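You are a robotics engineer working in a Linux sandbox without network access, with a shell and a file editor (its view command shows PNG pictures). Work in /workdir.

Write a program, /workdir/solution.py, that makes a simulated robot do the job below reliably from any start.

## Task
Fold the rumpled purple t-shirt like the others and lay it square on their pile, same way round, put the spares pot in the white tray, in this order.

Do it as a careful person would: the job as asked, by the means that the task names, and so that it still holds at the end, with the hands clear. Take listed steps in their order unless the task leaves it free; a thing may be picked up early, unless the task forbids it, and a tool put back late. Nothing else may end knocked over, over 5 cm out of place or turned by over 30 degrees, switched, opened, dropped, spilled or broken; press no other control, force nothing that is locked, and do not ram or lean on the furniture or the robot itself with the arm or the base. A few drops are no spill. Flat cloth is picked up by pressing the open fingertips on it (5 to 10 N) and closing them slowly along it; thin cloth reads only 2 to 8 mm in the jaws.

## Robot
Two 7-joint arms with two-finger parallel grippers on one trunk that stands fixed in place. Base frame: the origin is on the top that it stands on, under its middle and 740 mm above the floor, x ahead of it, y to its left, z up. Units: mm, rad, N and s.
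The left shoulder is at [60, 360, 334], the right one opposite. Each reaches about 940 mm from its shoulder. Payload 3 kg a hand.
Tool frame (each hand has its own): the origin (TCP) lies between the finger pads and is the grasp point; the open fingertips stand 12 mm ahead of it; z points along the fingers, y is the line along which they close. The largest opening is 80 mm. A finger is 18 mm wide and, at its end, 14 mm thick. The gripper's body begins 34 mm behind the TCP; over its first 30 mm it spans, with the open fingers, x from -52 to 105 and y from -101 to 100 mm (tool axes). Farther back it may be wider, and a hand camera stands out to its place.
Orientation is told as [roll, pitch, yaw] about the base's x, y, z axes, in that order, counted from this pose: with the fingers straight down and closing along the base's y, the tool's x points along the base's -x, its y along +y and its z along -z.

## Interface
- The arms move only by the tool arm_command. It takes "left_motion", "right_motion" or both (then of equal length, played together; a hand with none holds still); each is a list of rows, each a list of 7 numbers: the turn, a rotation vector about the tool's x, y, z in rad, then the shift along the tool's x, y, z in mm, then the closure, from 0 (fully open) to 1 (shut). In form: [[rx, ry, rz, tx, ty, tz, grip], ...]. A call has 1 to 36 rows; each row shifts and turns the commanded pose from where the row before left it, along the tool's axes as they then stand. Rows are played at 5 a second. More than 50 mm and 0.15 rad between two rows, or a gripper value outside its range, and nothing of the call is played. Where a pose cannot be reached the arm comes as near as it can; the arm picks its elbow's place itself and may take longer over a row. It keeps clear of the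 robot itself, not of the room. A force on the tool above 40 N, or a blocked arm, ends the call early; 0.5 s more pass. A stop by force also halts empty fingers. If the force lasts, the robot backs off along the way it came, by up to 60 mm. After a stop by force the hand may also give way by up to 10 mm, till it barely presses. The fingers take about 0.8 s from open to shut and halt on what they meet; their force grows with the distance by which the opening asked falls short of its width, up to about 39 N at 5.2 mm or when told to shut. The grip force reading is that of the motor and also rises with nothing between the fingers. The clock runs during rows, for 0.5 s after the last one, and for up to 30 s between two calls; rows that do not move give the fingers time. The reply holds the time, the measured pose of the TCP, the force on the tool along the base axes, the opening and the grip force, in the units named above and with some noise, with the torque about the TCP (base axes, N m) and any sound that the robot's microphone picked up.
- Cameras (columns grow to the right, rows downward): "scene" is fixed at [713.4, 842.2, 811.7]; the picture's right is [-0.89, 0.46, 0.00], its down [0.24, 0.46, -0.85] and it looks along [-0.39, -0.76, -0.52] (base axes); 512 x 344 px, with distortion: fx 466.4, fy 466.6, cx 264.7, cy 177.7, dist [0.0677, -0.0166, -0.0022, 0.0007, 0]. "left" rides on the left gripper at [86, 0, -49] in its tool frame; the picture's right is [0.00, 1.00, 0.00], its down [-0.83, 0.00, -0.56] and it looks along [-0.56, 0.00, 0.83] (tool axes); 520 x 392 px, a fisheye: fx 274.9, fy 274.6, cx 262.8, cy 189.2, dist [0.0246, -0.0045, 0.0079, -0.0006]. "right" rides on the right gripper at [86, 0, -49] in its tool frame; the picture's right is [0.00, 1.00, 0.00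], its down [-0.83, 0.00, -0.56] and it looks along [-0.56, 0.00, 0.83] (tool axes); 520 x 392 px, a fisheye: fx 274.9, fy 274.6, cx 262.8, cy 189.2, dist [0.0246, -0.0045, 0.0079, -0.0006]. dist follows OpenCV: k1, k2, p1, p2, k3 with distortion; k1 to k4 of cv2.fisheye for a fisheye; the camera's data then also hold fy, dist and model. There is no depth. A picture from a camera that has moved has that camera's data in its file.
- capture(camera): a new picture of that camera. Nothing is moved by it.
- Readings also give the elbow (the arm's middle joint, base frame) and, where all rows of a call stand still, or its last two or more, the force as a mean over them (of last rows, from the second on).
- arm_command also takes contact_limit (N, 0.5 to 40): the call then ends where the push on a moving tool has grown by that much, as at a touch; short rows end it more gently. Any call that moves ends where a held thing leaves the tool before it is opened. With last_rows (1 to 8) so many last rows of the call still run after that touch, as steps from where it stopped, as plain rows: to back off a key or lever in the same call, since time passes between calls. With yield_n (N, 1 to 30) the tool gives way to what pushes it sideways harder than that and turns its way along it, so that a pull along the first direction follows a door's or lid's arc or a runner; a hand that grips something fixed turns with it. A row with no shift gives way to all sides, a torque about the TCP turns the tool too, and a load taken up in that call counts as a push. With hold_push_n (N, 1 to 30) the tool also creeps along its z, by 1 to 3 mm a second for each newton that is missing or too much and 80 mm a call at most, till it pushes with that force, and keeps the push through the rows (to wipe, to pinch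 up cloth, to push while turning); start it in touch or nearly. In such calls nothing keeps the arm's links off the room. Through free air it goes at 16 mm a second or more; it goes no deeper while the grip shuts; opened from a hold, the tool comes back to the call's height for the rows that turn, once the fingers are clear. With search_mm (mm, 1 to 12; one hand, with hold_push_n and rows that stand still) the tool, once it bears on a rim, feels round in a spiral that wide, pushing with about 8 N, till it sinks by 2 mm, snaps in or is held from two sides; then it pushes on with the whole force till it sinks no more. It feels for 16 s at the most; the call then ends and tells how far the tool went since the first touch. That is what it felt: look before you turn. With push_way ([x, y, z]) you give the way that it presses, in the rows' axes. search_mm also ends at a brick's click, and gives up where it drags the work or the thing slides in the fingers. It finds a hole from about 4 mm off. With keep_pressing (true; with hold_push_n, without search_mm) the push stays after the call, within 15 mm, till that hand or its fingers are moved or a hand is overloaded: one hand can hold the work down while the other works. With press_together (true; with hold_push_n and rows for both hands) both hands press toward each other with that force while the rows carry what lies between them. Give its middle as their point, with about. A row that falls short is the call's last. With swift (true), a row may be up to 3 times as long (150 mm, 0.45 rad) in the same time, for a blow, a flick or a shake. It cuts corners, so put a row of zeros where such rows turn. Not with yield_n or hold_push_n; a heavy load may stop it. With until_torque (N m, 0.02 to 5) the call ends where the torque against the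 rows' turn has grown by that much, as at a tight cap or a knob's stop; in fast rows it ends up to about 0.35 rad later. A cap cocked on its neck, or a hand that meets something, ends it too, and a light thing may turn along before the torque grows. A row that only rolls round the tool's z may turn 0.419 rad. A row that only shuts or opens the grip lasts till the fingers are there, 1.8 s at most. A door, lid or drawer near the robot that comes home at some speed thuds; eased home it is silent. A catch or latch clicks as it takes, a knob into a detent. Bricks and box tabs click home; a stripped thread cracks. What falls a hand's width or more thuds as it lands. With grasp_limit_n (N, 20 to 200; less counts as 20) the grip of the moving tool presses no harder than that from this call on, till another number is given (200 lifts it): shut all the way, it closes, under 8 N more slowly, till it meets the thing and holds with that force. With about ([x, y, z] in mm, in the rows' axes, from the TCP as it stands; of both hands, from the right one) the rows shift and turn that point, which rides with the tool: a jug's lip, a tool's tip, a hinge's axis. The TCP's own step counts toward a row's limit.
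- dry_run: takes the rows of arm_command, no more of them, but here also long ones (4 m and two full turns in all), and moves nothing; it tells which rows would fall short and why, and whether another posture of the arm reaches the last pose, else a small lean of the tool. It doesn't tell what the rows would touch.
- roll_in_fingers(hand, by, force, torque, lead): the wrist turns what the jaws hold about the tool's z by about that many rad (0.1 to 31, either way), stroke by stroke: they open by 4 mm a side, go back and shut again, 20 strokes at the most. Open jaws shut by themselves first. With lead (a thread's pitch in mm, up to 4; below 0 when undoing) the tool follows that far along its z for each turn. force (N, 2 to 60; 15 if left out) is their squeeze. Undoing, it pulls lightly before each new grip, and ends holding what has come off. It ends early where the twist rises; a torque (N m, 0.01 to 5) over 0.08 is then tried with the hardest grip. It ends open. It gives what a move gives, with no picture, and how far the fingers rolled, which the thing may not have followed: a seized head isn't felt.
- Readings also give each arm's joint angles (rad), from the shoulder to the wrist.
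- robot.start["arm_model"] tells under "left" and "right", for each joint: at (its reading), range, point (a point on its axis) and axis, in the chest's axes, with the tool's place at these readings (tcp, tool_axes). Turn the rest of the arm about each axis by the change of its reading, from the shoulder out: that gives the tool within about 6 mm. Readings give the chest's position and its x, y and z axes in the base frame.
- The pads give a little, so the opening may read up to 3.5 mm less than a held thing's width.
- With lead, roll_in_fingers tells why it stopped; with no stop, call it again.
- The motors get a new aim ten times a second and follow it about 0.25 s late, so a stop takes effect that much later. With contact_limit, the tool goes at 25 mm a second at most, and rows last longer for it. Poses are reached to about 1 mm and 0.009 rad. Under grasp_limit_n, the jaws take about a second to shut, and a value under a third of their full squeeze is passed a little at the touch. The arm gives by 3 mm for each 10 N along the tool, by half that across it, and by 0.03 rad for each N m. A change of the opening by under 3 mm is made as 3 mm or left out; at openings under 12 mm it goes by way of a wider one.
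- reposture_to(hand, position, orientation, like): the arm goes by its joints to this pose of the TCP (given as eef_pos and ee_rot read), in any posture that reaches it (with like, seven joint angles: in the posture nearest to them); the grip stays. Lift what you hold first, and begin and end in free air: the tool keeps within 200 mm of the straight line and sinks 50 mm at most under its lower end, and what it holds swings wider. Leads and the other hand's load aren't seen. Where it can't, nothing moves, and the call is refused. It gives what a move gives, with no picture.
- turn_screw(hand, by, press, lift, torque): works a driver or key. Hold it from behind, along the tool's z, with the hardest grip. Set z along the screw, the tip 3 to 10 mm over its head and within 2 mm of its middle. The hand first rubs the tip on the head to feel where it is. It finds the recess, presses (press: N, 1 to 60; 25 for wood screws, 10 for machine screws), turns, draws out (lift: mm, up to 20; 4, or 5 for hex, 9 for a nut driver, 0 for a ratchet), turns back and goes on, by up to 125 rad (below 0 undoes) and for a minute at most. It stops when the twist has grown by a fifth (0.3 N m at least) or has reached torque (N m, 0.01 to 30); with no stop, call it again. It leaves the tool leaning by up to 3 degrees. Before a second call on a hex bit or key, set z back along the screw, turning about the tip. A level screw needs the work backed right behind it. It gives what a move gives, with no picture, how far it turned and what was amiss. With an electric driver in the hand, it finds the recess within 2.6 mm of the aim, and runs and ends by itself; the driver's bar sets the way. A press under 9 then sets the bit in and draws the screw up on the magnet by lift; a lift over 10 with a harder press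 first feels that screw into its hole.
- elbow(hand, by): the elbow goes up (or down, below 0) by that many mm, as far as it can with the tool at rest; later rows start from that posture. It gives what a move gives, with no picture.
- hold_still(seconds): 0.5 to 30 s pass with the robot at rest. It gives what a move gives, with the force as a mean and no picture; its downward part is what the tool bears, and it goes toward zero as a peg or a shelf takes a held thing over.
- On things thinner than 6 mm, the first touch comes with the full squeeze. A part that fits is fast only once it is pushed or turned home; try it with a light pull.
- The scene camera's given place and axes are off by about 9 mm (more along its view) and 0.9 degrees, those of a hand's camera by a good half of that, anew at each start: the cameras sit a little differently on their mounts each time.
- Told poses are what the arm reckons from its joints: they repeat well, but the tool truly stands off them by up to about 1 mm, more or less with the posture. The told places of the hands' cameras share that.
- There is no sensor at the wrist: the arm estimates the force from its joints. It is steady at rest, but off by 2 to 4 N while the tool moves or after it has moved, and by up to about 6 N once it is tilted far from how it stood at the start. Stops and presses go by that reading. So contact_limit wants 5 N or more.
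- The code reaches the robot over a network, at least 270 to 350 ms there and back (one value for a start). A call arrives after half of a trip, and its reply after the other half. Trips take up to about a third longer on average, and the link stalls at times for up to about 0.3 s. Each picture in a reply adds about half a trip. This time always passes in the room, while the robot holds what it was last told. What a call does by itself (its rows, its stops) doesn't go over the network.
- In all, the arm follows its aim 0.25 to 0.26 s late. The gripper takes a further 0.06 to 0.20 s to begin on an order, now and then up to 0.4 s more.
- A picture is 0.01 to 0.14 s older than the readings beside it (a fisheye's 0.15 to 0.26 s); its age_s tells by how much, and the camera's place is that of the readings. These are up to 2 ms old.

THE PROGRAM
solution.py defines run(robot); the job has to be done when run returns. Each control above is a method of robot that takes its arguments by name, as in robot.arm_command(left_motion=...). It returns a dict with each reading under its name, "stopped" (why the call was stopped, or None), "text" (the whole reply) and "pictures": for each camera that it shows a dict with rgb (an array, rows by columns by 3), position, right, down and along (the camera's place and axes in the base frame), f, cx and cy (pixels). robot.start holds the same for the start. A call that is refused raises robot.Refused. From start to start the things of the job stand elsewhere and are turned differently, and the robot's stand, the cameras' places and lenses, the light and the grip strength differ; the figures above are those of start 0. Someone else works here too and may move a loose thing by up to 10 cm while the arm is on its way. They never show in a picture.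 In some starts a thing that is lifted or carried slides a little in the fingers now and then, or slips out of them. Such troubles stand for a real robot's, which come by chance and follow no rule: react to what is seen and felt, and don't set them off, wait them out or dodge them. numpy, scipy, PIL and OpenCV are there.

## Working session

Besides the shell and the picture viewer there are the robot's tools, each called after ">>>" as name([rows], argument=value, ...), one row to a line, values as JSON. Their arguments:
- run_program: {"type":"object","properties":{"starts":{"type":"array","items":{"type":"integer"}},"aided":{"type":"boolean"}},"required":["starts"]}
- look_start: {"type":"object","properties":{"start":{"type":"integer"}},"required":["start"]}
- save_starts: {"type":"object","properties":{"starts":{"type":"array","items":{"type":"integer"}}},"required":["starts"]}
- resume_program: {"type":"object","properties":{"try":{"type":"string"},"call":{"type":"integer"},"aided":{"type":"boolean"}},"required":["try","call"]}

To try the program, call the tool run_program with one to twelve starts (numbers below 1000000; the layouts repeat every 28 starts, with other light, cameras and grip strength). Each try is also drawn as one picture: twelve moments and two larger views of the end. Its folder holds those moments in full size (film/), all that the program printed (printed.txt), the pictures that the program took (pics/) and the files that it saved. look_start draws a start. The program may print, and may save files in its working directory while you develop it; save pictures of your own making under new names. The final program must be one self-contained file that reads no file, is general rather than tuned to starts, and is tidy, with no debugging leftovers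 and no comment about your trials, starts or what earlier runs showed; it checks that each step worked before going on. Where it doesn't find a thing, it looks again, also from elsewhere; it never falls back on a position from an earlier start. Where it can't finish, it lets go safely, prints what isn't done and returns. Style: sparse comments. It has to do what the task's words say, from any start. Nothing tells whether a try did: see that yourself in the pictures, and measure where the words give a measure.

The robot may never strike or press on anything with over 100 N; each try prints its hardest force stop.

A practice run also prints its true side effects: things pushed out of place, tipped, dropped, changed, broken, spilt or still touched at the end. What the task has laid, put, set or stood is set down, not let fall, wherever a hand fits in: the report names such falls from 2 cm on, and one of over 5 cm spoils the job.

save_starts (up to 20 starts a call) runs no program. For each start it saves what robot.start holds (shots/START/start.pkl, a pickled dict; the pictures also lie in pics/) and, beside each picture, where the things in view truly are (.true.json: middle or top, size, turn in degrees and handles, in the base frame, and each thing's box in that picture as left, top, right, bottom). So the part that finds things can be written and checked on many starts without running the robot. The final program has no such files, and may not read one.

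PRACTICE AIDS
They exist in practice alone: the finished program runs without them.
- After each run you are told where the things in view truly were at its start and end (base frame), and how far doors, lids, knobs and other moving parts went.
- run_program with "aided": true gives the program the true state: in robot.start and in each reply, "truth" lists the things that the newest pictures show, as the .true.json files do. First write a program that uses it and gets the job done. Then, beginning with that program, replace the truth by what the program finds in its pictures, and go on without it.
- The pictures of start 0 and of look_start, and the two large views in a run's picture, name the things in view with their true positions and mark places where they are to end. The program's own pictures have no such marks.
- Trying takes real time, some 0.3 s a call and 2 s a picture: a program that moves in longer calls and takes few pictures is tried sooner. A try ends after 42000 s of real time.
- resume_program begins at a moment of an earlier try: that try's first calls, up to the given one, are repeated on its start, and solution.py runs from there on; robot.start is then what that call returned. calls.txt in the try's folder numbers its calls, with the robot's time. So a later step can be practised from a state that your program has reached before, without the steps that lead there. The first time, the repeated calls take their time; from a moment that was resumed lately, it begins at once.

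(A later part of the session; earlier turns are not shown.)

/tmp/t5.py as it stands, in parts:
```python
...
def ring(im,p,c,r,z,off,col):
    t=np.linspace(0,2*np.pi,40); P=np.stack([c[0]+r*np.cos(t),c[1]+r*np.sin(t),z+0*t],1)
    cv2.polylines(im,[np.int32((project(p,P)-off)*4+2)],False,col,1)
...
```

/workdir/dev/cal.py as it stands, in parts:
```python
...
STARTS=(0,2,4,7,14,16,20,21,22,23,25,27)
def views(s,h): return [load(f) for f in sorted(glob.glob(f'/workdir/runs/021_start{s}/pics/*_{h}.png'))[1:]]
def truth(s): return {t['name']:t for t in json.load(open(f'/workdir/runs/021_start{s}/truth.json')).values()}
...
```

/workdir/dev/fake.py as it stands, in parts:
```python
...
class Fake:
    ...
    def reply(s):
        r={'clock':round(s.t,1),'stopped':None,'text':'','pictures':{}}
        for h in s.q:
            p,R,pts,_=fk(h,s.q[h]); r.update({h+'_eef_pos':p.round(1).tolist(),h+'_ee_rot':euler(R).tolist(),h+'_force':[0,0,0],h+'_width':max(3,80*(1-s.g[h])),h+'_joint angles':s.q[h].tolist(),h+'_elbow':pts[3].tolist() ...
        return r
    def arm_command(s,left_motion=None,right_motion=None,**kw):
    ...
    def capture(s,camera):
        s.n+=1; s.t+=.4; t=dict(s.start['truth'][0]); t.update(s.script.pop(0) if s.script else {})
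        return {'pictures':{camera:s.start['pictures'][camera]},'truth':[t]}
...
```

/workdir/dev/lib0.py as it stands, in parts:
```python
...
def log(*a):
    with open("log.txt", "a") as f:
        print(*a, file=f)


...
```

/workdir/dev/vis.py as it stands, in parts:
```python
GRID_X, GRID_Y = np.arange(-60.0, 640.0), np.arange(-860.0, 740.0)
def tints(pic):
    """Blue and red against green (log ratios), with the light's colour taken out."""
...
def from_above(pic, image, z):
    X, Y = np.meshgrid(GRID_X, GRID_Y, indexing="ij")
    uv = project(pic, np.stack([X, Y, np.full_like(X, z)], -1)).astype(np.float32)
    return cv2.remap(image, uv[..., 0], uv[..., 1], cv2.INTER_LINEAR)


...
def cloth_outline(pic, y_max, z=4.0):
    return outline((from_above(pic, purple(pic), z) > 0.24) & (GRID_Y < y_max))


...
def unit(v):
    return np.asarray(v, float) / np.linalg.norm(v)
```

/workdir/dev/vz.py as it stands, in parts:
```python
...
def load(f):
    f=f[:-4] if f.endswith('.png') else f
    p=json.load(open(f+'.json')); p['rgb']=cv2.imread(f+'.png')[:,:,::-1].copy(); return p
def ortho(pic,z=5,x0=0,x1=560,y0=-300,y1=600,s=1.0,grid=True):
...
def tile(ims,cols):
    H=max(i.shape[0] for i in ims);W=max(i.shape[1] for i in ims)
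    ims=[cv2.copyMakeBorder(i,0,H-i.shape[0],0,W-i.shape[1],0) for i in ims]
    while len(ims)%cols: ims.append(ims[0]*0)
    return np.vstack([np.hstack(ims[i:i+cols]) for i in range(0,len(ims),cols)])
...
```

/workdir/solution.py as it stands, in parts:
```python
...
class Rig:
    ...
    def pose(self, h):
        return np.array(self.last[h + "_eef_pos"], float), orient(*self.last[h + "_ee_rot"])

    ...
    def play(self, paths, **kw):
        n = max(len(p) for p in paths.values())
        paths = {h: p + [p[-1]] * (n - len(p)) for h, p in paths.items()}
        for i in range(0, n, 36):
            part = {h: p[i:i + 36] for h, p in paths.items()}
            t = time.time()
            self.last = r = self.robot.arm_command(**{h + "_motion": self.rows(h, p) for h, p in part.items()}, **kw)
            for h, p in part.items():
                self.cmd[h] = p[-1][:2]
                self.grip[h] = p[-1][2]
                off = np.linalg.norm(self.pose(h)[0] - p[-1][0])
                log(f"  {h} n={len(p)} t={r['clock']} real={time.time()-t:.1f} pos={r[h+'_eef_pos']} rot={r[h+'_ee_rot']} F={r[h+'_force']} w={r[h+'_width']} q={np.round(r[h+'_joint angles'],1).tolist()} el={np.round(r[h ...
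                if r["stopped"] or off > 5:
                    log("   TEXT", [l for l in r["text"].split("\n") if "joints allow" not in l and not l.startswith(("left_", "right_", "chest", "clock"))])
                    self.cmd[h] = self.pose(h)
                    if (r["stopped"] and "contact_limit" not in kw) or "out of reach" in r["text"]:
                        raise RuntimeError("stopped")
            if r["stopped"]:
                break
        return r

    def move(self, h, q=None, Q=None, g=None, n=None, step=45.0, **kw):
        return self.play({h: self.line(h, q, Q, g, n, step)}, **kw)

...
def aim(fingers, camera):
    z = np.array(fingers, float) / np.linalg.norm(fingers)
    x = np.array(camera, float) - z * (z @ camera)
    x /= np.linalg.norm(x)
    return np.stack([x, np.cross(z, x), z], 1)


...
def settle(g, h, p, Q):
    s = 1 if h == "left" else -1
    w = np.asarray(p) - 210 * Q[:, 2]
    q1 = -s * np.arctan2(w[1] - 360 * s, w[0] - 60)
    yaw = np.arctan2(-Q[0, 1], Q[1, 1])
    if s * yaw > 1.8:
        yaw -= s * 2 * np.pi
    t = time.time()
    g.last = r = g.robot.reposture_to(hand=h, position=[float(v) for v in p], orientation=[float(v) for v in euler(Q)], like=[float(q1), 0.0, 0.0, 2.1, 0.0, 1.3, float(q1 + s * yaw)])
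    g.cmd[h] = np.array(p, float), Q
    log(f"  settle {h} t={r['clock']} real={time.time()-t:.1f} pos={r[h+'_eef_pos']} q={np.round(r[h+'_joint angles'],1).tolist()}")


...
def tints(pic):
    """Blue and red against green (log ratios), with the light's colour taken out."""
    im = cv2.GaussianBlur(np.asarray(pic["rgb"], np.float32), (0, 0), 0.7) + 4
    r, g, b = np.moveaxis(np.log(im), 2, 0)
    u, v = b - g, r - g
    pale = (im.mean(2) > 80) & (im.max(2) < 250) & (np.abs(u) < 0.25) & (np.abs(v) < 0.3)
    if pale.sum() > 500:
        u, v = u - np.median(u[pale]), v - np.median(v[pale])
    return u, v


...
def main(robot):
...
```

View /tmp/a.png

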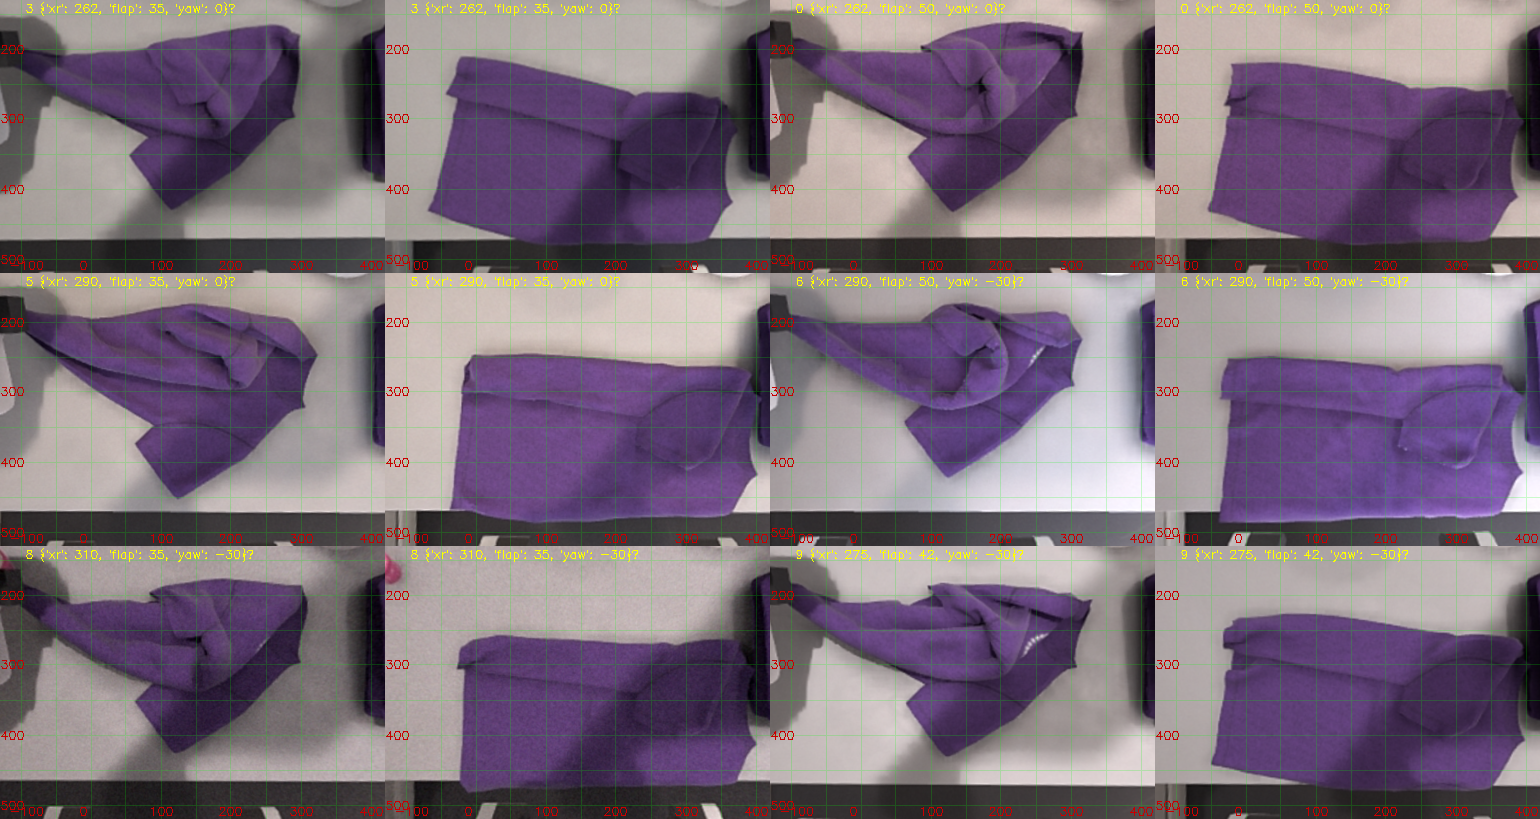

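```bash
cd /workdir/dev; cat > t1.py <<'E'
from cal import *
def cuffs(o):
    """o: outline, counter-clockwise"""
    n=len(o); out=[]
    s=np.r_[0,np.cumsum(np.linalg.norm(np.diff(np.r_[o,o,o],axis=0),axis=1))]
    o3=np.r_[o,o,o]
    for i in range(n,2*n,2):
        for w in (84,90,96):
            d=np.linalg.norm(o3[i:i+160]-o3[i],axis=1); j=i+int(np.argmax(d>=w))
            if j==i: continue
            e=(o3[j]-o3[i])/d[j-i]; m=np.array([-e[1],e[0]])
            a=np.abs((o3[i:j]-o3[i])@m).mean()
            b=np.linalg.norm(o3[i-16]-o3[i]-18*m); c=np.linalg.norm(o3[j+16]-o3[j]-18*m)
            out.append((a+(b+c)/4,o3[i],o3[j]))
    out.sort(key=lambda t:t[0])
    far=[t for t in out if np.linalg.norm(t[1]-out[0][1])>30][0]
    return out[0],far
import glob
def ccw(o): return o if np.sum(o[:,0]*np.roll(o[:,1],-1)-o[:,1]*np.roll(o[:,0],-1))>0 else o[::-1]
for s in STARTS:
    T=truth(s)['purple t-shirt']; c=T['centre']
    h='right' if c[1]<-60 else 'left'
    o0=cloth_outline(views(s,h)[0],88 if c[1]<-60 else 388); o=ccw(o0)
    t=time.time(); a,b=cuffs(o)
    print(s,o is o0,'%.1f %.1f'%(a[0],b[0]),a[1]-T['own_corners'][3][:2],np.linalg.norm(a[2]-a[1]).round(),b[1]-c[:2],'%.2f'%(time.time()-t))
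for s in (3,0,5,6,8,9):
    f=sorted(glob.glob(f'/workdir/runs/013_start{s}/pics/*_left.png'))[1]
    a,b=cuffs(ccw(cloth_outline(load(f),385))); print(s,a,b)
E
python3 t1.py
cat > t2.py <<'E'
from cal import *
def find_tray(pic):
    gr=np.log(np.asarray(pic['rgb'],np.float32).mean(2)+8)
    top=from_above(pic,gr,21)
    seen=cv2.erode(from_above(pic,np.ones_like(gr),21),np.ones((15,15)))>0.99
    rim=np.clip(cv2.morphologyEx(cv2.GaussianBlur(top,(0,0),1.0),cv2.MORPH_TOPHAT,cv2.getStructuringElement(cv2.MORPH_ELLIPSE,(13,13))),0,0.15)*seen/0.15
    rim=cv2.GaussianBlur(rim,(0,0),1.2)
    best=(0,None,None); H,W=rim.shape
    pad=np.pad(rim,90)
    def sh(p): i,j=np.round(p).astype(int)+90; return pad[i:i+H:2,j:j+W:2]
    for a in np.radians(np.arange(0,180,3)):
        U=np.array([np.cos(a),np.sin(a)]); V=np.array([-U[1],U[0]])
        sides=[sum(sh(sg*d*A+t*l*B) for t in np.linspace(-1,1,7))/7 for A,B,d,l in ((U,V,63,36),(V,U,48,50)) for sg in (-1,1)]
        inner=sum(sh(i*36*U+j*22*V) for i in (-1,0,1) for j in(-1,0,1))/9
        sc=(sum(sides)-np.max(sides,0))/3-inner
        i,j=np.unravel_index(sc.argmax(),sc.shape)
        if sc[i,j]>best[0]: best=sc[i,j],np.array([GRID_X[2*i],GRID_Y[2*j]]),np.degrees(a)
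    return best,rim
if __name__=='__main__':
  ims=[]
  for s in STARTS:
    T=truth(s); t=T.get('white tray') or T['order tray']; c=np.array(t.get('centre',t.get('top'))[:2])
    out=[]
    for k,p in enumerate(views(s,'right')[:2]+views(s,'left')[:1]):
        t0=time.time(); (sc,q,a),rim=find_tray(p); t0=time.time()-t0
        out.append('%.2f %s %d'%(sc,q-c,(a-t['yaw']+90)%180-90))
        if k==0:
            i,j=int(c[0]-GRID_X[0]),int(c[1]-GRID_Y[0]); ims.append(np.hstack([ortho(p,21,int(c[0])-100,int(c[0])+100,int(c[1])-100,int(c[1])+100,1,False),cv2.cvtColor((rim[i-100:i+100,j-100:j+100]*255).astype(np.uint8),8)]))
    print(s,out,'%.1fs'%t0)
  cv2.imwrite('/tmp/a.png',tile(ims,3))
E
python3 t2.py
```

```text
0 True 3.0 5.0 [10. -2.] 91.0 [-61.  85.] 0.03
2 True 3.6 5.3 [6. 4.] 85.0 [-96.  43.] 0.03
4 True 5.0 8.5 [13. -1.] 90.0 [  6. 107.] 0.04
7 True 4.1 8.1 [14.  2.] 85.0 [-11.  97.] 0.03
14 True 3.9 7.6 [  8. -12.] 91.0 [26. 91.] 0.04
16 True 3.3 5.6 [ 1. -8.] 90.0 [-78.  72.] 0.03
20 True 2.9 5.0 [ -1. -13.] 90.0 [-77.  63.] 0.03
21 True 3.4 6.4 [12. -5.] 91.0 [-90.  44.] 0.03
22 True 4.7 7.8 [ 5. -9.] 91.0 [25. 91.] 0.03
23 True 3.3 5.0 [  3. -10.] 90.0 [-81.  66.] 0.03
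25 True 3.7 6.5 [  0. -12.] 91.0 [-86.  51.] 0.04
27 True 2.4 5.9 [ 8. -8.] 90.0 [-46.  79.] 0.03
3 (np.float64(4.373548347744261), array([355.,  58.]), array([427., 113.])) (np.float64(7.415377394140263), array([ 225., -104.]), array([267., -30.]))
0 (np.float64(4.41472411390467), array([354.,  68.]), array([429., 128.])) (np.float64(8.106971337235725), array([178., 314.]), array([162., 231.]))
5 (np.float64(4.201516669434919), array([376.,  65.]), array([448., 120.])) (np.float64(7.8615654368122145), array([322., 297.]), array([240., 317.]))
6 (np.float64(4.181339900627865), array([346.,  64.]), array([418., 120.])) (np.float64(8.560483608624526), array([201., -16.]), array([ 190., -100.]))
8 (np.float64(4.049067523008748), array([352.,  64.]), array([424., 120.])) (np.float64(8.015379049855289), array([292., 296.]), array([196., 303.]))
9 (np.float64(4.872964039292096), array([355.,  66.]), array([428., 120.])) (np.float64(6.397844579820671), array([302., 305.]), array([208., 327.]))
0 ['0.32 [-3.  3.] 1', '0.42 [-3. -3.] 1', '0.29 [3. 5.] -2'] 0.9s
2 ['0.46 [-5. -8.] 0', '0.21 [ 7. -8.] 0', '0.38 [-5.  2.] 0'] 1.0s
4 ['0.23 [ 0. -9.] 0', '0.20 [114. 801.] -63', '0.17 [108. 819.] 42'] 0.8s
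7 ['0.60 [ 2. -3.] 1', '0.24 [-118.  599.] -86', '0.17 [-96. 635.] 19'] 0.7s
14 ['0.36 [  0. -12.] 0', '0.21 [-20. 674.] 45', '0.20 [-94. 740.] 27'] 0.5s
16 ['0.52 [-8.  1.] 1', '0.37 [-2. -5.] -2', '0.38 [-12. -11.] -2'] 0.4s
20 ['0.28 [-6.  9.] 1', '0.11 [-12.   3.] 1', '0.33 [-12.  -9.] 1'] 0.6s
21 ['0.26 [1. 9.] 1', '0.17 [-9.  7.] 1', '0.49 [ 3. -5.] 1'] 0.8s
22 ['0.48 [-8. -7.] 1', '0.28 [ -8. 729.] 19', '0.17 [-164. 1095.] 4'] 0.8s
23 ['0.45 [1. 6.] -1', '0.28 [-3.  2.] -1', '0.46 [-7. -6.] -1'] 0.9s
25 ['0.57 [-1.  7.] 2', '0.54 [-3.  5.] 2', '0.32 [-13.  -9.] 2'] 0.8s
27 ['0.41 [5. 7.] 1', '0.32 [-5.  9.] 1', '0.51 [-1.  1.] -2'] 0.7s
```

View /tmp/a.png

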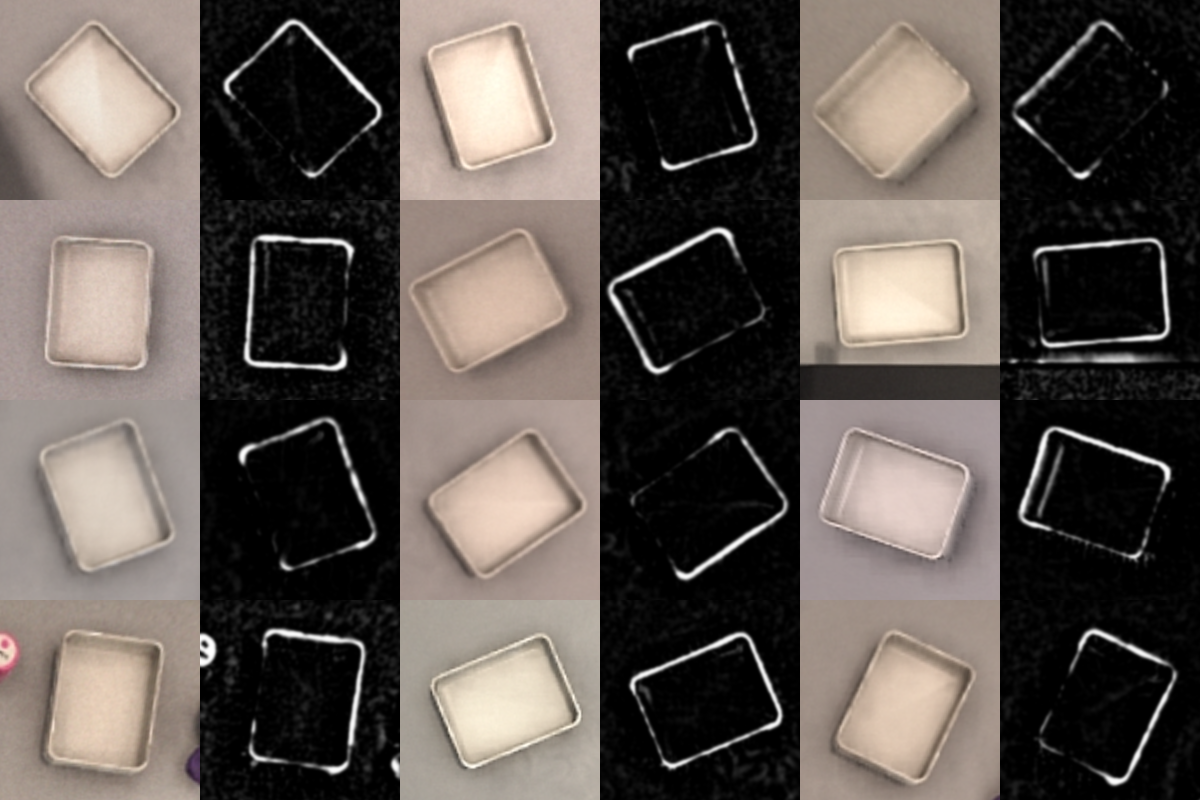

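```bash
cd /workdir/dev; cat > t1.py <<'E'
from cal import *
from scipy.ndimage import gaussian_filter1d
def cuffs(o):
    n=len(o); ring=gaussian_filter1d(np.r_[o,o,o],2,axis=0)
    s=np.r_[0,np.cumsum(np.linalg.norm(np.diff(ring,axis=0),axis=1))]
    t=np.arange(0,s[-1]); ring=np.stack([np.interp(t,s,ring[:,k]) for k in (0,1)],1); n=len(t)//3
    out=[]
    for i in range(n,2*n):
        for j in range(i+78,i+100,3):
            a,b=ring[i+7],ring[j-7]; e=unit(b-a); m=np.array([-e[1],e[0]])
            bow=np.abs((ring[i+7:j-7]-a)@m).mean()
            s1,s2=unit(ring[i-17]-ring[i-3]),unit(ring[j+17]-ring[j+3])
            cost=bow+3*(np.linalg.norm(s1-m)+np.linalg.norm(s2-m))
            out.append((cost,ring[i-3]-s1*((ring[i-3]-a)@m),ring[j+3]-s2*((ring[j+3]-a)@m),bow,np.degrees(np.arccos([s1@e,-s2@e])).round()))
    out.sort(key=lambda t:t[0])
    far=[t for t in out if np.linalg.norm(t[1]-out[0][1])>30][0]
    return out[0],far
import glob
for s in STARTS:
    T=truth(s)['purple t-shirt']; c=T['centre']
    for h in ('left','right')[:1+(c[1]<-60)]:
        o=cloth_outline(views(s,h)[0],88 if c[1]<-60 else 388)
        t=time.time(); a,b=cuffs(o)
        print(s,h,'%.1f %.1f'%(a[0],b[0]),(a[1]-T['own_corners'][3][:2]).round(),np.linalg.norm(a[2]-a[1]).round(),a[3].round(1),a[4],'|',b[3].round(1),b[4],'%.2f'%(time.time()-t))
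for s in (3,0,5,6,8,9):
    f=sorted(glob.glob(f'/workdir/runs/013_start{s}/pics/*_left.png'))[1]
    a,b=cuffs(cloth_outline(load(f),385)); print(s,'%.1f %.1f'%(a[0],b[0]),a[1].round(),a[2].round(),a[3].round(1),a[4],'|',b[1].round(),b[3].round(1),b[4])
E
python3 t1.py
cat > t2.py <<'E'
from cal import *
def find_tray(pic):
    grey=np.asarray(pic['rgb'],np.float32).mean(2)
    u,v=tints(pic)
    pale=((np.abs(u)<0.2)&(np.abs(v)<0.2)).astype(np.float32)
    top=cv2.GaussianBlur(from_above(pic,np.log(grey+8),20),(0,0),1.3)
    seen=cv2.erode(from_above(pic,pale,20),np.ones((9,9)))>0.9
    g=np.stack(np.gradient(top),-1)*seen[...,None]
    best=(0,None,None); H,W=np.array(top.shape)//2
    def at(im,p): i,j=np.round(p/2).astype(int)+45; return im[i:i+H,j:j+W]
    def small(im): return np.pad(cv2.resize(im.astype(np.float32),(W,H),interpolation=cv2.INTER_AREA),45)
    busy=small(np.minimum(np.linalg.norm(g,axis=2)/0.02,1)+~seen)
    for a in np.radians(np.arange(0,180,4)):
        U=np.array([np.cos(a),np.sin(a)],np.float32); V=np.array([-U[1],U[0]])
        e=cv2.GaussianBlur(small(np.clip((np.abs(g@U)-np.abs(g@V))/0.015,-1,1)),(0,0),1)
        sides=[k*sum(at(e,sg*d*A+t*l*B) for t in np.linspace(-1,1,7))/7 for k,A,B,d,l in ((1,U,V,62,34),(-1,V,U,47,48)) for sg in (-1,1)]
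        inner=sum(at(busy,i*32*U+j*18*V) for i in (-1,0,1) for j in(-1,0,1))/9
        sc=(np.mean(sides,0)+np.min(sides,0))/2-inner/2
        i,j=np.unravel_index(sc.argmax(),sc.shape)
        if sc[i,j]>best[0]: best=sc[i,j],np.array([GRID_X[2*i],GRID_Y[2*j]]),np.degrees(a)
    return best
if __name__=='__main__':
  for s in STARTS:
    T=truth(s); t=T.get('white tray') or T['order tray']; c=np.array(t.get('centre',t.get('top'))[:2])
    out=[]
    for k,p in enumerate(views(s,'right')[:3]+views(s,'left')[:2]):
        t0=time.time(); (sc,q,a)=find_tray(p); t0=time.time()-t0
        out.append('%.2f %s'%(sc,(q-c).astype(int)) if sc>0 else '-')
    print(s,out,'%.1fs'%t0)
E
python3 t2.py
```

```text
0 left 0.7 3.4 [ 7. -4.] 94.0 0.4 [90. 95.] | 1.6 [124.  88.] 0.30
2 left 0.6 3.6 [ 4. -1.] 91.0 0.3 [92. 94.] | 2.1 [118.  92.] 0.28
4 left 1.0 4.0 [ 3. -7.] 94.0 0.4 [ 91. 100.] | 0.7 [154.  88.] 0.27
4 right 1.5 5.8 [11. -5.] 94.0 1.1 [94. 93.] | 3.0 [124. 111.] 0.28
7 left 1.2 4.1 [15. -5.] 95.0 0.5 [ 90. 103.] | 0.8 [155.  89.] 0.28
7 right 1.1 5.5 [12. -4.] 92.0 0.7 [97. 90.] | 1.4 [168.  96.] 0.27
14 left 3.7 3.9 [101.  79.] 90.0 1.1 [ 95. 135.] | 1.2 [128. 104.] 0.29
14 right 1.2 5.4 [  7. -15.] 94.0 0.8 [94. 95.] | 2.1 [155.  93.] 0.27
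16 left 0.7 3.8 [ -2. -11.] 93.0 0.2 [92. 96.] | 2.2 [119.  92.] 0.28
20 left 0.6 3.2 [ -2. -15.] 94.0 0.3 [92. 94.] | 1.2 [128.  88.] 0.27
21 left 0.9 4.5 [13. -7.] 92.0 0.4 [95. 94.] | 2.7 [125.  91.] 0.28
22 left 3.4 4.3 [-1. -4.] 86.0 0.7 [119. 114.] | 1.4 [ 97. 139.] 0.27
22 right 1.4 6.1 [  4. -12.] 91.0 0.8 [99. 92.] | 3.3 [124. 111.] 0.27
23 left 0.9 3.8 [  1. -12.] 93.0 0.4 [91. 98.] | 2.4 [116.  91.] 0.27
25 left 0.9 5.0 [  1. -14.] 91.0 0.4 [ 91. 100.] | 1.9 [ 98. 143.] 0.25
27 left 0.8 3.4 [  6. -10.] 93.0 0.4 [96. 92.] | 0.8 [140.  91.] 0.24
3 1.7 4.9 [352.  55.] [429. 113.] 0.7 [100.  98.] | [ 225. -104.] 0.4 [ 99. 175.]
0 1.9 5.0 [354.  67.] [432. 129.] 1.0 [99. 99.] | [432. 129.] 0.3 [100. 177.]
5 1.7 4.8 [374.  63.] [451. 122.] 0.7 [ 99. 100.] | [451. 124.] 0.2 [101. 176.]
6 1.5 5.1 [343.  61.] [420. 121.] 0.5 [ 98. 102.] | [421. 122.] 0.6 [ 99. 173.]
8 1.4 4.6 [352.  63.] [426. 118.] 0.2 [100. 103.] | [178. 173.] 0.5 [174.  89.]
9 2.2 3.7 [355.  65.] [430. 119.] 0.7 [103. 106.] | [302. 301.] 1.8 [126.  90.]
0 ['0.78 [-1 -5]', '0.76 [ 7 -7]', '0.51 [ 3 -1]', '0.62 [3 7]', '0.42 [15  7]'] 0.7s
2 ['0.76 [ -9 -14]', '0.74 [ 11 -10]', '0.72 [11  4]', '0.68 [-5  4]', '0.61 [-7 32]'] 0.6s
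4 ['0.51 [-2 -5]', '0.22 [  54 1073]', '0.58 [16  1]', '0.40 [444 525]', '0.52 [-86 313]'] 0.9s
7 ['0.66 [ 4 -1]', '0.21 [-316  439]', '0.70 [4 9]', '0.19 [-246  103]', '0.36 [-214   85]'] 0.7s
14 ['0.80 [ 0 -4]', '0.31 [-138  204]', '0.69 [2 2]', '0.26 [202 452]', '0.20 [-320  576]'] 0.7s
16 ['0.79 [-4 -5]', '0.83 [ 0 -7]', '0.74 [ 8 -1]', '0.65 [-8  5]', '0.60 [-8 15]'] 0.8s
20 ['0.73 [0 7]', '0.55 [-10  -1]', '0.51 [-2 -7]', '0.56 [-10  -9]', '0.67 [-8 11]'] 0.7s
21 ['0.79 [ 3 -3]', '0.69 [-9 -1]', '0.70 [ 5 -3]', '0.67 [5 7]', '0.59 [-3 -7]'] 0.7s
22 ['0.67 [0 1]', '0.21 [200 889]', '0.68 [-2  5]', '0.35 [276 465]', '0.42 [-126  299]'] 0.7s
23 ['0.75 [ 9 -2]', '0.63 [ 13 -12]', '0.63 [ 3 -2]', '0.55 [-3 -6]', '0.40 [31  0]'] 0.7s
25 ['0.82 [3 1]', '0.76 [ 1 -7]', '0.70 [  3 -11]', '0.55 [-13  -7]', '0.32 [-21   9]'] 0.9s
27 ['0.77 [5 1]', '0.71 [-7  3]', '0.73 [-9 -5]', '0.63 [-3  5]', '0.46 [ 1 23]'] 0.7s
```

```bash
cd /workdir/dev; cat > main.py <<'E'
"""Folds the rumpled t-shirt, lays it on the pile, then puts the spares pot in the white tray.

The shirt is hung from a sleeve, spread face down by one side, folded in three lengthwise and in
half across, and turned over on to the pile. Lengths are in mm, angles in degrees.
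"""
import cv2
import numpy as np
from numpy.linalg import norm
from scipy.ndimage import gaussian_filter1d
from scipy.optimize import least_squares
from scipy.spatial.transform import Rotation as Rot

HANDS = ("left", "right")
SHOULDER = {"left": np.array([60.0, 360.0, 334.0]), "right": np.array([60.0, -360.0, 334.0])}
FINGERS_DOWN = np.diag([-1.0, 1.0, -1.0])
CAMERA_PLACE, CAMERA_TILT = np.array([86.0, 0.0, -49.0]), 34.0
HAND_SPHERES = np.array([[0, -75, -60, 27], [0, -35, -60, 27], [0, 35, -60, 27], [0, 75, -60, 27],
                         [0, -45, -8, 14], [0, 45, -8, 14], [-36, 0, -55, 18], [88, 0, -50, 20],
                         [0, 0, -130, 46], [0, 0, -210, 52]], float)
GRID_X, GRID_Y = np.arange(-60.0, 640.0), np.arange(-860.0, 740.0)
UP = np.array([0.0, 0.0, 1.0])
AJAR, SHUT = 0.4, 1.0

SHIRT_LENGTH, SHIRT_HALF_WIDTH = 411.0, 140.0
SLEEVE_TIP = (-80.0, 240.0)  # from the neck, along and across the shirt
PILE_TOP = 41.0
POT_MIDDLE, POT_GRIP = 17.0, 25.0


def log(*a):  #D
    with open("log.txt", "a") as f:  #D
        print(*[np.round(x, 2).tolist() if isinstance(x, (np.ndarray, float)) else x for x in a], file=f)  #D
#D
#D
class Setback(Exception):
    """A step did not work."""


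class Missed(Setback):
    """A grasp came up empty and disturbed nothing, so the step can be repeated."""


# ---------------------------------------------------------------- geometry

def unit(v):
    return np.asarray(v, float) / norm(v)


def heading(angle):
    return np.array([np.cos(np.radians(angle)), np.sin(np.radians(angle))])


def bearing(v):
    return np.degrees(np.arctan2(v[1], v[0]))


def farthest(points, direction):
    return points[np.argmax(points @ direction)]


def turn(axis, angle):
    return Rot.from_rotvec(np.radians(angle) * np.asarray(axis, float)).as_matrix()


def tool(yaw=0.0, pitch=0.0, roll=0.0):
    """Turned about the vertical, then with the wrist leant to +x (pitch) and to -y (roll)."""
    return Rot.from_euler("zyx", [yaw, pitch, roll], degrees=True).as_matrix() @ FINGERS_DOWN


def pointing(fingers, camera_side=UP, spin=0.0):
    z = unit(fingers)
    x = unit(camera_side - z * (z @ camera_side))
    return np.stack([x, np.cross(z, x), z], 1) @ turn(UP, spin)


def leaning(way, lean):
    """Fingers down, with the camera and the wrist's lean toward a level direction."""
    way = np.array([*way, 0.0])
    return turn(np.cross(UP, way), lean) @ pointing(-UP, way)


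def overhead(camera, tilt=0.0):
    Q = tool(0, CAMERA_TILT + tilt)
    return np.asarray(camera, float) - Q @ CAMERA_PLACE, Q, AJAR


def wrist_room(hand, p, Q):
    """How much farther the wrist is from the shoulder than in the fully bent arm."""
    joint = p - 210 * Q[:, 2] - SHOULDER[hand]
    to_elbow = 320 * UP + 0.3 * joint * [1, 1, 0] - joint
    return norm(joint + 88 * unit(to_elbow - Q[:, 2] * (to_elbow @ Q[:, 2]))) - 212


def within_reach(hand, p, yaw, pitch):
    """The pose moved and leant away from the shoulder as far as the bent arm needs."""
    aside = p[1] - SHOULDER[hand][1]
    p = np.array([max(p[0], SHOULDER[hand][0] + np.sqrt(max(0.0, 188 ** 2 - aside ** 2))), p[1], p[2]])
    while wrist_room(hand, p, tool(yaw, pitch)) < 15 and pitch < 45:
        pitch += 1
    return p, tool(yaw, pitch)


def best_approach(p):
    """The right hand's leaning posture at p that keeps clearest of the post and of its own base."""
    def merit(azimuth):
        Q = turn(UP, azimuth) @ tool(0, 38)
        centres, radii = p + HAND_SPHERES[:, :3] @ Q.T, HAND_SPHERES[:, 3]
        post = norm(centres[:, :2], axis=1) - radii - np.where(centres[:, 2] < 130, 62, 22)
        base = norm((centres - SHOULDER["right"])[:, :2], axis=1) - radii - np.where(centres[:, 2] < 45, 90, 70)
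        return min(post.min(), base.min(), wrist_room("right", p, Q), 50) - 0.1 * abs(azimuth)
    return turn(UP, max(range(-90, 91, 5), key=merit)) @ tool(0, 38)


class Frame:
    """Coordinates on the table: u along a direction, v to the right of it."""

    def __init__(self, origin, along):
        self.origin, self.U = np.asarray(origin, float), unit(along)
        self.V = np.array([self.U[1], -self.U[0]])

    def at(self, u, v, *z):
        return np.array([*(self.origin + u * self.U + v * self.V), *z])

    def of(self, points):
        return (points - self.origin) @ self.U, (points - self.origin) @ self.V


# ---------------------------------------------------------------- cameras

def project(pic, points):
    d = np.asarray(points, float) - pic["position"]
    x, y, z = d @ pic["right"], d @ pic["down"], d @ pic["along"]
    r = np.hypot(x, y) + 1e-9
    t = np.arctan2(r, z)
    scale = t * np.polyval([*pic["dist"][::-1], 1], t * t) / r
    return np.stack([x * scale * pic["f"] + pic["cx"], y * scale * pic["fy"] + pic["cy"]], -1)


def rays(pic, pixels):
    a, b = (pixels[..., 0] - pic["cx"]) / pic["f"], (pixels[..., 1] - pic["cy"]) / pic["fy"]
    t = r = np.hypot(a, b) + 1e-9
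    for _ in range(8):
        t = r / np.polyval([*pic["dist"][::-1], 1], t * t)
    local = np.stack([a / r * np.sin(t), b / r * np.sin(t), np.cos(t)], -1)
    return local @ np.array([pic["right"], pic["down"], pic["along"]])


def on_plane(pic, pixels, level, axis=2):
    d = rays(pic, pixels)
    return pic["position"] + d * ((level - pic["position"][axis]) / d[..., axis])[..., None]


def remounted(pic, mount):
    """The picture with its camera shifted and turned on its mount."""
    axes = np.array([pic["right"], pic["down"], pic["along"]], float)
    right, down, along = Rot.from_rotvec(mount[3:6]).as_matrix() @ axes
    return {**pic, "position": pic["position"] + mount[:3] @ axes, "right": right, "down": down, "along": along}


def from_above(pic, image, z):
    """An image laid on to the table grid at height z."""
    X, Y = np.meshgrid(GRID_X, GRID_Y, indexing="ij")
    pixels = project(pic, np.stack([X, Y, np.full_like(X, z)], -1)).astype(np.float32)
    return cv2.remap(np.asarray(image, np.float32), pixels[..., 0], pixels[..., 1], cv2.INTER_LINEAR)


def tints(pic):
    """Blue and red against green (log ratios), with the light's colour taken out."""
    image = cv2.GaussianBlur(np.asarray(pic["rgb"], np.float32), (0, 0), 0.7) + 4
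    r, g, b = np.moveaxis(np.log(image), 2, 0)
    blue, red = b - g, r - g
    pale = (image.mean(2) > 80) & (image.max(2) < 250) & (np.abs(blue) < 0.25) & (np.abs(red) < 0.3)
    if pale.sum() > 500:
        return blue - np.median(blue[pale]), red - np.median(red[pale])
    return blue, red


def purple(pic):
    """Above zero where there is purple cloth."""
    blue, red = tints(pic)
    return np.minimum(blue, 1.8 * red) - 0.24


def brightness(pic):
    return np.log(np.asarray(pic["rgb"], np.float32).mean(2) + 8)


def contours(mask):
    found = cv2.findContours(mask.astype(np.uint8), cv2.RETR_EXTERNAL, cv2.CHAIN_APPROX_NONE)[0]
    return sorted(found, key=cv2.contourArea, reverse=True)


def on_table(contour):
    return contour[:, 0, ::-1] + np.array([GRID_X[0], GRID_Y[0]])


# ---------------------------------------------------------------- finding things

def find_shirt(pic, y_limit, z=4.0):
    """The loose shirt's outline, counter-clockwise."""
    found = contours((from_above(pic, purple(pic), z) > 0) & (GRID_Y < y_limit))
    if found and cv2.contourArea(found[0]) > 8000:
        return on_table(found[0])


def find_cuff(outline):
    """A short straight edge between two square corners: each corner with its inward direction."""
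    if outline is None:
        return None
    ring = gaussian_filter1d(np.tile(outline, (3, 1)), 2, axis=0)
    walked = np.r_[0, np.cumsum(norm(np.diff(ring, axis=0), axis=1))]
    ring = np.stack([np.interp(np.arange(walked[-1]), walked, ring[:, k]) for k in (0, 1)], 1)
    best, cuff = 2.7, None
    for i in range(len(ring) // 3, 2 * len(ring) // 3):
        for j in range(i + 78, i + 100, 3):
            edge = Frame(ring[i + 7], ring[j - 7] - ring[i + 7])
            ends, sides = ring[[i - 3, j + 3]], [unit(ring[i - 17] - ring[i - 3]), unit(ring[j + 17] - ring[j + 3])]
            cost = np.abs(edge.of(ring[i + 7:j - 7])[1]).mean() + 3 * sum(norm(s + edge.V) for s in sides)
            if cost < best:
                best = cost
                cuff = [(p + s * edge.of(p)[1], unit(s + k * edge.U)) for p, s, k in zip(ends, sides, (1, -1))]
    log("   cuff", best)  #D
    return cuff


def find_heart(pic, z=PILE_TOP):
    """The middle of the print on a shirt."""
    blue, red = tints(pic)
    cloth = from_above(pic, (np.minimum(blue, 1.8 * red) > 0.3) & (blue > red + 0.12), z) > 0.5
    rest = cv2.morphologyEx((~cloth).astype(np.uint8), cv2.MORPH_CLOSE, np.ones((11, 11)))
    _, _, stats, middles = cv2.connectedComponentsWithStats(rest)
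    for (_, _, width, height, area), middle in zip(stats[1:], middles[1:]):
        if 5000 < area < 11000 and max(width, height) < 140:
            return middle[::-1] + [GRID_X[0], GRID_Y[0]]


def find_pile(pic, top=PILE_TOP):
    """The pile's frame (u runs from the collars to the folded edges), its length and its width."""
    heart = find_heart(pic, top)
    if heart is None:
        return None
    for contour in contours(from_above(pic, purple(pic), top - 8) > 0):
        outline = on_table(contour).astype(np.float32)
        if cv2.pointPolygonTest(outline, tuple(heart), False) > 0:
            a, b, c, _ = cv2.boxPoints(cv2.minAreaRect(outline))
            across, along = sorted((b - a, c - b), key=norm)
            if 190 < norm(along) < 270 and 150 < norm(across) < 230:
                middle = (a + c) / 2
                return Frame(middle, along * np.sign(along @ (heart - middle))), norm(along), norm(across)


def find_edge(pic):
    """Points on the table's front edge, where the top gives way to the dark floor."""
    clear = np.ones(np.shape(pic["rgb"])[:2])
    clear[245:, :190] = clear[245:, 330:] = clear[345:] = 0
    clear = from_above(pic, clear, 0) > 0.99
    level = cv2.GaussianBlur(from_above(pic, brightness(pic), 0), (0, 0), 1.5)
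    drop = (level[:-6] - level[6:]) * (clear[:-6] & clear[6:]) * (GRID_X[3:-3, None] > 380)
    columns = np.flatnonzero((np.abs(GRID_Y - pic["position"][1]) < 350) & (GRID_Y % 10 == 0))
    rows = drop[:, columns].argmax(0)
    points = np.stack([GRID_X[rows + 3], GRID_Y[columns], 0 * rows], 1)[drop[rows, columns] > 0.35]
    if len(points) >= 10:
        points = points[np.abs(points[:, 0] - np.median(points[:, 0])) < 10]
    if len(points) >= 10:
        return points


def find_pot(pic):
    blue, red = tints(pic)
    on_shirt = cv2.blur(((purple(pic) > 0) & (blue > red)).astype(np.float32), (31, 31)) > 0.08
    pink = (red > 0.25) & (red > blue + 0.12) & (blue > 0.03) & ~on_shirt
    for contour in contours(cv2.morphologyEx(pink.astype(np.uint8), cv2.MORPH_CLOSE, np.ones((5, 5)))):
        m = cv2.moments(cv2.convexHull(contour))
        if m["m00"] > 20:
            place = on_plane(pic, np.array([m["m10"], m["m01"]]) / m["m00"], POT_MIDDLE)
            sight = place - pic["position"]
            if 28 < np.sqrt(m["m00"]) * norm(sight) / pic["f"] < 52 and sight @ pic["along"] > 0:
                return place[:2]


def find_tray(pic):
    """The tray's frame: four straight rims of the right size round a plain, pale floor."""
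    blue, red = tints(pic)
    pale = cv2.erode(from_above(pic, (np.abs(blue) < 0.2) & (np.abs(red) < 0.2), 20), np.ones((9, 9))) > 0.9
    level = cv2.GaussianBlur(from_above(pic, brightness(pic), 20), (0, 0), 1.3)
    slope = np.stack(np.gradient(level), -1) * pale[..., None]
    height, width = np.array(level.shape) // 2

    def halved(image):
        return np.pad(cv2.resize(image.astype(np.float32), (width, height), interpolation=cv2.INTER_AREA), 45)

    def mean_at(image, offsets):
        corners = np.round(np.array(offsets) / 2).astype(int) + 45
        return sum(image[i:i + height, j:j + width] for i, j in corners) / len(offsets)

    busy = halved(np.minimum(norm(slope, axis=2) / 0.02, 1) + ~pale)
    best, tray = 0.55, None
    for angle in range(0, 180, 4):
        f, steps = Frame((0, 0), heading(angle)), np.linspace(-1, 1, 7)
        rim = halved(np.clip((np.abs(slope @ f.U) - np.abs(slope @ f.V)) / 0.015, -1, 1))
        rim = cv2.GaussianBlur(rim, (0, 0), 1)
        sides = [mean_at(rim, [f.at(u, 34 * t) for t in steps]) for u in (-62, 62)]
        sides += [-mean_at(rim, [f.at(48 * t, v) for t in steps]) for v in (-47, 47)]
        floor = mean_at(busy, [f.at(u, v) for u in (-32, 0, 32) for v in (-18, 0, 18)])
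        score = (np.mean(sides, 0) + np.min(sides, 0) - floor) / 2
        i, j = np.unravel_index(score.argmax(), score.shape)
        if score[i, j] > best:
            best, tray = score[i, j], Frame((GRID_X[2 * i], GRID_Y[2 * j]), f.U)
    log("   tray", float(best), tray and tray.origin)  #D
    return tray


def lowest_ray(pic):
    """The line of sight to the lowest point of the shirt that hangs before a level camera."""
    found = contours(purple(pic) > 0)
    if not found or cv2.contourArea(found[0]) < 1500:
        raise Setback("no shirt hangs from the hand")
    lines = rays(pic, found[0][:, 0].astype(float))
    return pic["position"], unit(lines[lines[:, 2] < lines[:, 2].min() + 0.006].mean(0))


def crossing(lines):
    """The point nearest to some lines, and its greatest distance from them."""
    across = [np.eye(3) - np.outer(d, d) for _, d in lines]
    point = np.linalg.solve(sum(across), sum(A @ o for A, (o, _) in zip(across, lines)))
    return point, max(norm(A @ (point - o)) for A, (o, _) in zip(across, lines))


def calibrate(pics):
    """The camera's true seat on its mount: that under which its pictures agree about the landmarks."""
    def pixel(pic, place, z):
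        return None if place is None else project(pic, [*place, z])

    def miss(pic, seen, point):
        d, w = rays(pic, seen), point - pic["position"]
        return (w - d * (d @ w)) / (1 + norm(w) / 400)

    def residuals(x, with_pot):
        r = [x[:3] / 4, x[3:6] / 0.007, [(x[10] - PILE_TOP) / 4]]
        for pic, (pot, heart, edge) in zip(pics, marks):
            pic = remounted(pic, x)
            if pot is not None and with_pot:
                r.append(miss(pic, pot, np.array([*x[6:8], POT_MIDDLE])))
            if heart is not None:
                r.append(miss(pic, heart, x[8:11]))
            if edge is not None:
                r.append((on_plane(pic, edge, 0)[:, 0] - x[11]) / np.sqrt(len(edge) / 2))
        return np.concatenate(r)

    marks = []
    for pic in pics:
        edge = find_edge(pic)
        marks.append((pixel(pic, find_pot(pic), POT_MIDDLE), pixel(pic, find_heart(pic), PILE_TOP),
                      None if edge is None else project(pic, edge)))
    for with_pot in (True, False):
        x = np.array([0.0] * 6 + [*pics[0]["position"][:2]] * 2 + [PILE_TOP, pics[0]["position"][0]])
        for loss in ("linear", "soft_l1"):
            x = least_squares(residuals, x, loss=loss, f_scale=1.5, x_scale=[5] * 3 + [0.01] * 3 + [50] * 6,
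                              args=(with_pot,)).x
        log("   calibrate", x[:3], np.degrees(x[3:6]), x[6:], float(np.abs(residuals(x, with_pot)).max()), ["".join("-+"[m is not None] for m in k) for k in marks])  #D
        if np.abs(residuals(x, with_pot)).max() < 5:
            return x[:6]
    return np.zeros(6)


# ---------------------------------------------------------------- moving

class Arms:
    def __init__(self, robot):
        self.robot, self.reply = robot, robot.start
        self.aim = {hand: self.measured(hand, 0.0) for hand in HANDS}
        self.mount = {hand: np.zeros(6) for hand in HANDS}

    def measured(self, hand, closure):
        rotation = Rot.from_euler("xyz", self.reply[hand + "_ee_rot"]).as_matrix() @ FINGERS_DOWN
        return np.array(self.reply[hand + "_eef_pos"], float), rotation, closure

    def place(self, hand):
        return self.aim[hand][0]

    def width(self, hand):
        return self.reply[hand + "_width"]

    def holds(self, hand):
        return self.aim[hand][2] == SHUT and self.width(hand) > 1.2

    def look(self, hand):
        return remounted(self.robot.capture(camera=hand)["pictures"][hand], self.mount[hand])

    def path(self, ways, step):
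        at = {hand: self.aim[hand] for hand in HANDS if any(hand in way for way in ways)}
        path = []
        for way in ways:
            legs, rows = {}, way.get("rows", 1)
            for hand, (p, R, g) in at.items():
                goal = (*way.get(hand, ()), None, None, None)
                q, Q, c = (old if new is None else new for old, new in zip((p, R, g), goal))
                twist = Rot.from_matrix(R.T @ Q).as_rotvec()
                legs[hand] = p, q - p, R, twist, c, g - c
                rows = max(rows, int(np.ceil(max(norm(q - p) / step, norm(twist) / 0.13))))
            for t in np.linspace(0, 1, rows + 1)[1:]:
                at = {hand: (p + t * shift, R @ Rot.from_rotvec(t * twist).as_matrix(), c + (1 - t) * back)
                      for hand, (p, shift, R, twist, c, back) in legs.items()}
                path.append(at)
        return path

    def go(self, *ways, step=45.0, **options):
        """Moves through ways, each {hand: (place, rotation, closure), "rows": least number of rows}.

        Parts that are None or left out stay. Returns whether a contact_limit ended the move.
        """
        path = self.path(ways, step)
        for first in range(0, len(path), 36):
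            part, motions = path[first:first + 36], {}
            held = [hand for hand in part[0] if self.holds(hand) and all(at[hand][2] == SHUT for at in part)]
            for hand in part[0]:
                poses = [self.aim[hand]] + [at[hand] for at in part]
                motions[hand + "_motion"] = [
                    [float(x) for x in (*Rot.from_matrix(R.T @ Q).as_rotvec(), *(R.T @ (q - p)), closure)]
                    for (p, R, _), (q, Q, closure) in zip(poses, poses[1:])]
            self.reply = self.robot.arm_command(**motions, **options)
            ended = self.reply["stopped"] or ("out of reach" in self.reply["text"] and "out of reach")
            for hand, goal in part[-1].items():
                actual = self.measured(hand, goal[2])
                log(f"  {hand[0]} n={len(part)} t={self.reply['clock']}", actual[0], "off", actual[0] - goal[0], "w", self.width(hand), "F", self.reply[hand + "_force"], "q", np.round(self.reply[hand + "_joint angles"], 1))  #D
                drifted = abs(goal[0][2]) > 30 and norm(actual[0] - goal[0]) > 2.5
                self.aim[hand] = actual if ended or drifted else goal
            if ended:  #D
                log("   TEXT", ended, [l for l in self.reply["text"].split("\n") if "joints allow" not in l and not l.startswith(("left_", "right_", "chest", "clock"))])  #D
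            if not all(self.holds(hand) for hand in held):
                raise Setback("what was held slipped from the fingers")
            if self.reply["stopped"] and "contact_limit" in options:
                return True
            if ended:
                raise Setback(f"a move ended early ({ended})")
        return False

    def settle(self, hand, p, Q, closure=None, swing=0.0):
        """Goes by the joints to a pose, with the wrist unwound and the elbow up or swung outward."""
        side = 1 if hand == "left" else -1
        base = -side * np.arctan2(*(p - 210 * Q[:, 2] - SHOULDER[hand])[1::-1])
        roll = side * np.arctan2(-Q[0, 1], Q[1, 1])
        like = [base - swing, swing / 2, swing, 2.1, -swing / 2, 1.3, base + roll - 2 * np.pi * (roll > 1.8)]
        try:
            self.reply = self.robot.reposture_to(
                hand=hand, position=[float(x) for x in p], like=[float(x) for x in like],
                orientation=[float(x) for x in Rot.from_matrix(Q @ FINGERS_DOWN).as_euler("xyz")])
        except self.robot.Refused as refusal:
            raise Setback(f"a pose is out of reach ({refusal})") from None
        log(f"  {hand[0]} settle t={self.reply['clock']}", self.reply[hand + "_eef_pos"], "q", np.round(self.reply[hand + "_joint angles"], 1), self.reply["stopped"])  #D
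        if self.reply["stopped"]:
            self.aim[hand] = self.measured(hand, self.aim[hand][2])
            raise Setback(f"a move ended early ({self.reply['stopped']})")
        self.aim[hand] = np.asarray(p, float), Q, self.aim[hand][2]
        if closure is not None and closure != self.aim[hand][2]:
            self.go({hand: (None, None, closure)})

    def pinch(self, spots, z=12.3):
        """Presses the open fingertips on the cloth and closes them."""
        def level(height, rows):
            return {"rows": rows, **{hand: (np.array([*p[:2], height]),) for hand, p in spots.items()}}
        self.go(level(40, 1), level(21, 2), level(z, 3), {hand: (None, None, SHUT) for hand in spots})
        if not all(self.holds(hand) for hand in spots):
            self.go({hand: (None, None, AJAR) for hand in spots}, level(130, 1))
            raise Missed("the fingers caught no cloth")


# ---------------------------------------------------------------- the job

class Job:
    def __init__(self, robot):
        self.arms = Arms(robot)
        self.pile = self.heart = self.edge = self.side = self.end = self.axis = None

    def at(self, x, y, z):
        """A place given from the table's front edge and from the pile's end of the free stretch."""
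        return np.array([self.edge + x, self.end + y, z], float)

    def search(self, hand, find, spots, what):
        for spot in spots:
            self.arms.settle(hand, *overhead(spot))
            found = find(self.arms.look(hand))
            if found is not None:
                return found
        raise Setback(f"{what} was not found")

    def shirt_outline(self, y, z):
        spots = [self.at(-111, y, 430), self.at(-90, y - 60, 470), self.at(-140, y + 40, 470)]
        return self.search("left", lambda pic: find_shirt(pic, self.side, z), spots, "the shirt")

    def survey(self):
        """Calibrates the hands' cameras and measures the pile, the table's edge and the free stretch."""
        arms = self.arms
        arms.go({hand: ([max(arms.place(hand)[0], 400), arms.place(hand)[1], 350], None, AJAR) for hand in HANDS},
                {"left": overhead([370, 200, 470], 6), "right": overhead([370, -300, 480], 6)})
        pics = {hand: [arms.look(hand)] for hand in HANDS}
        heart = find_heart(pics["left"][0])
        if heart is None:
            heart = self.search("left", find_heart, [[350, y, 450] for y in (450, 250, 50)], "the pile")
        y = heart[1]
        for left, right in ((([400, y - 150, 300], tool(-165, 5)), ([400, y - 745, 300], tool(165, 5))),
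                            (([440, y - 20, 300], tool(-80, 25, 10)), ([440, y - 785, 300], tool(80, 25, -5))),
                            (overhead([heart[0] + 50, y, 400]), overhead([360, y - 740, 420]))):
            arms.go({"left": left, "right": right})
            for hand in HANDS:
                pics[hand].append(arms.look(hand))
        for hand in HANDS:
            arms.mount[hand] = calibrate(pics[hand])
            pics[hand] = [remounted(pic, arms.mount[hand]) for pic in pics[hand]]
        edges = [edge for edge in map(find_edge, pics["left"] + pics["right"]) if edge is not None]
        if not edges:
            edges = [self.search("left", find_edge, [[380, y - k, 400] for k in (100, 300)], "the table's edge")]
        self.edge = np.median(np.concatenate(edges)[:, 0])
        self.measure_pile(heart)
        self.side = self.pile.origin[1] - 97
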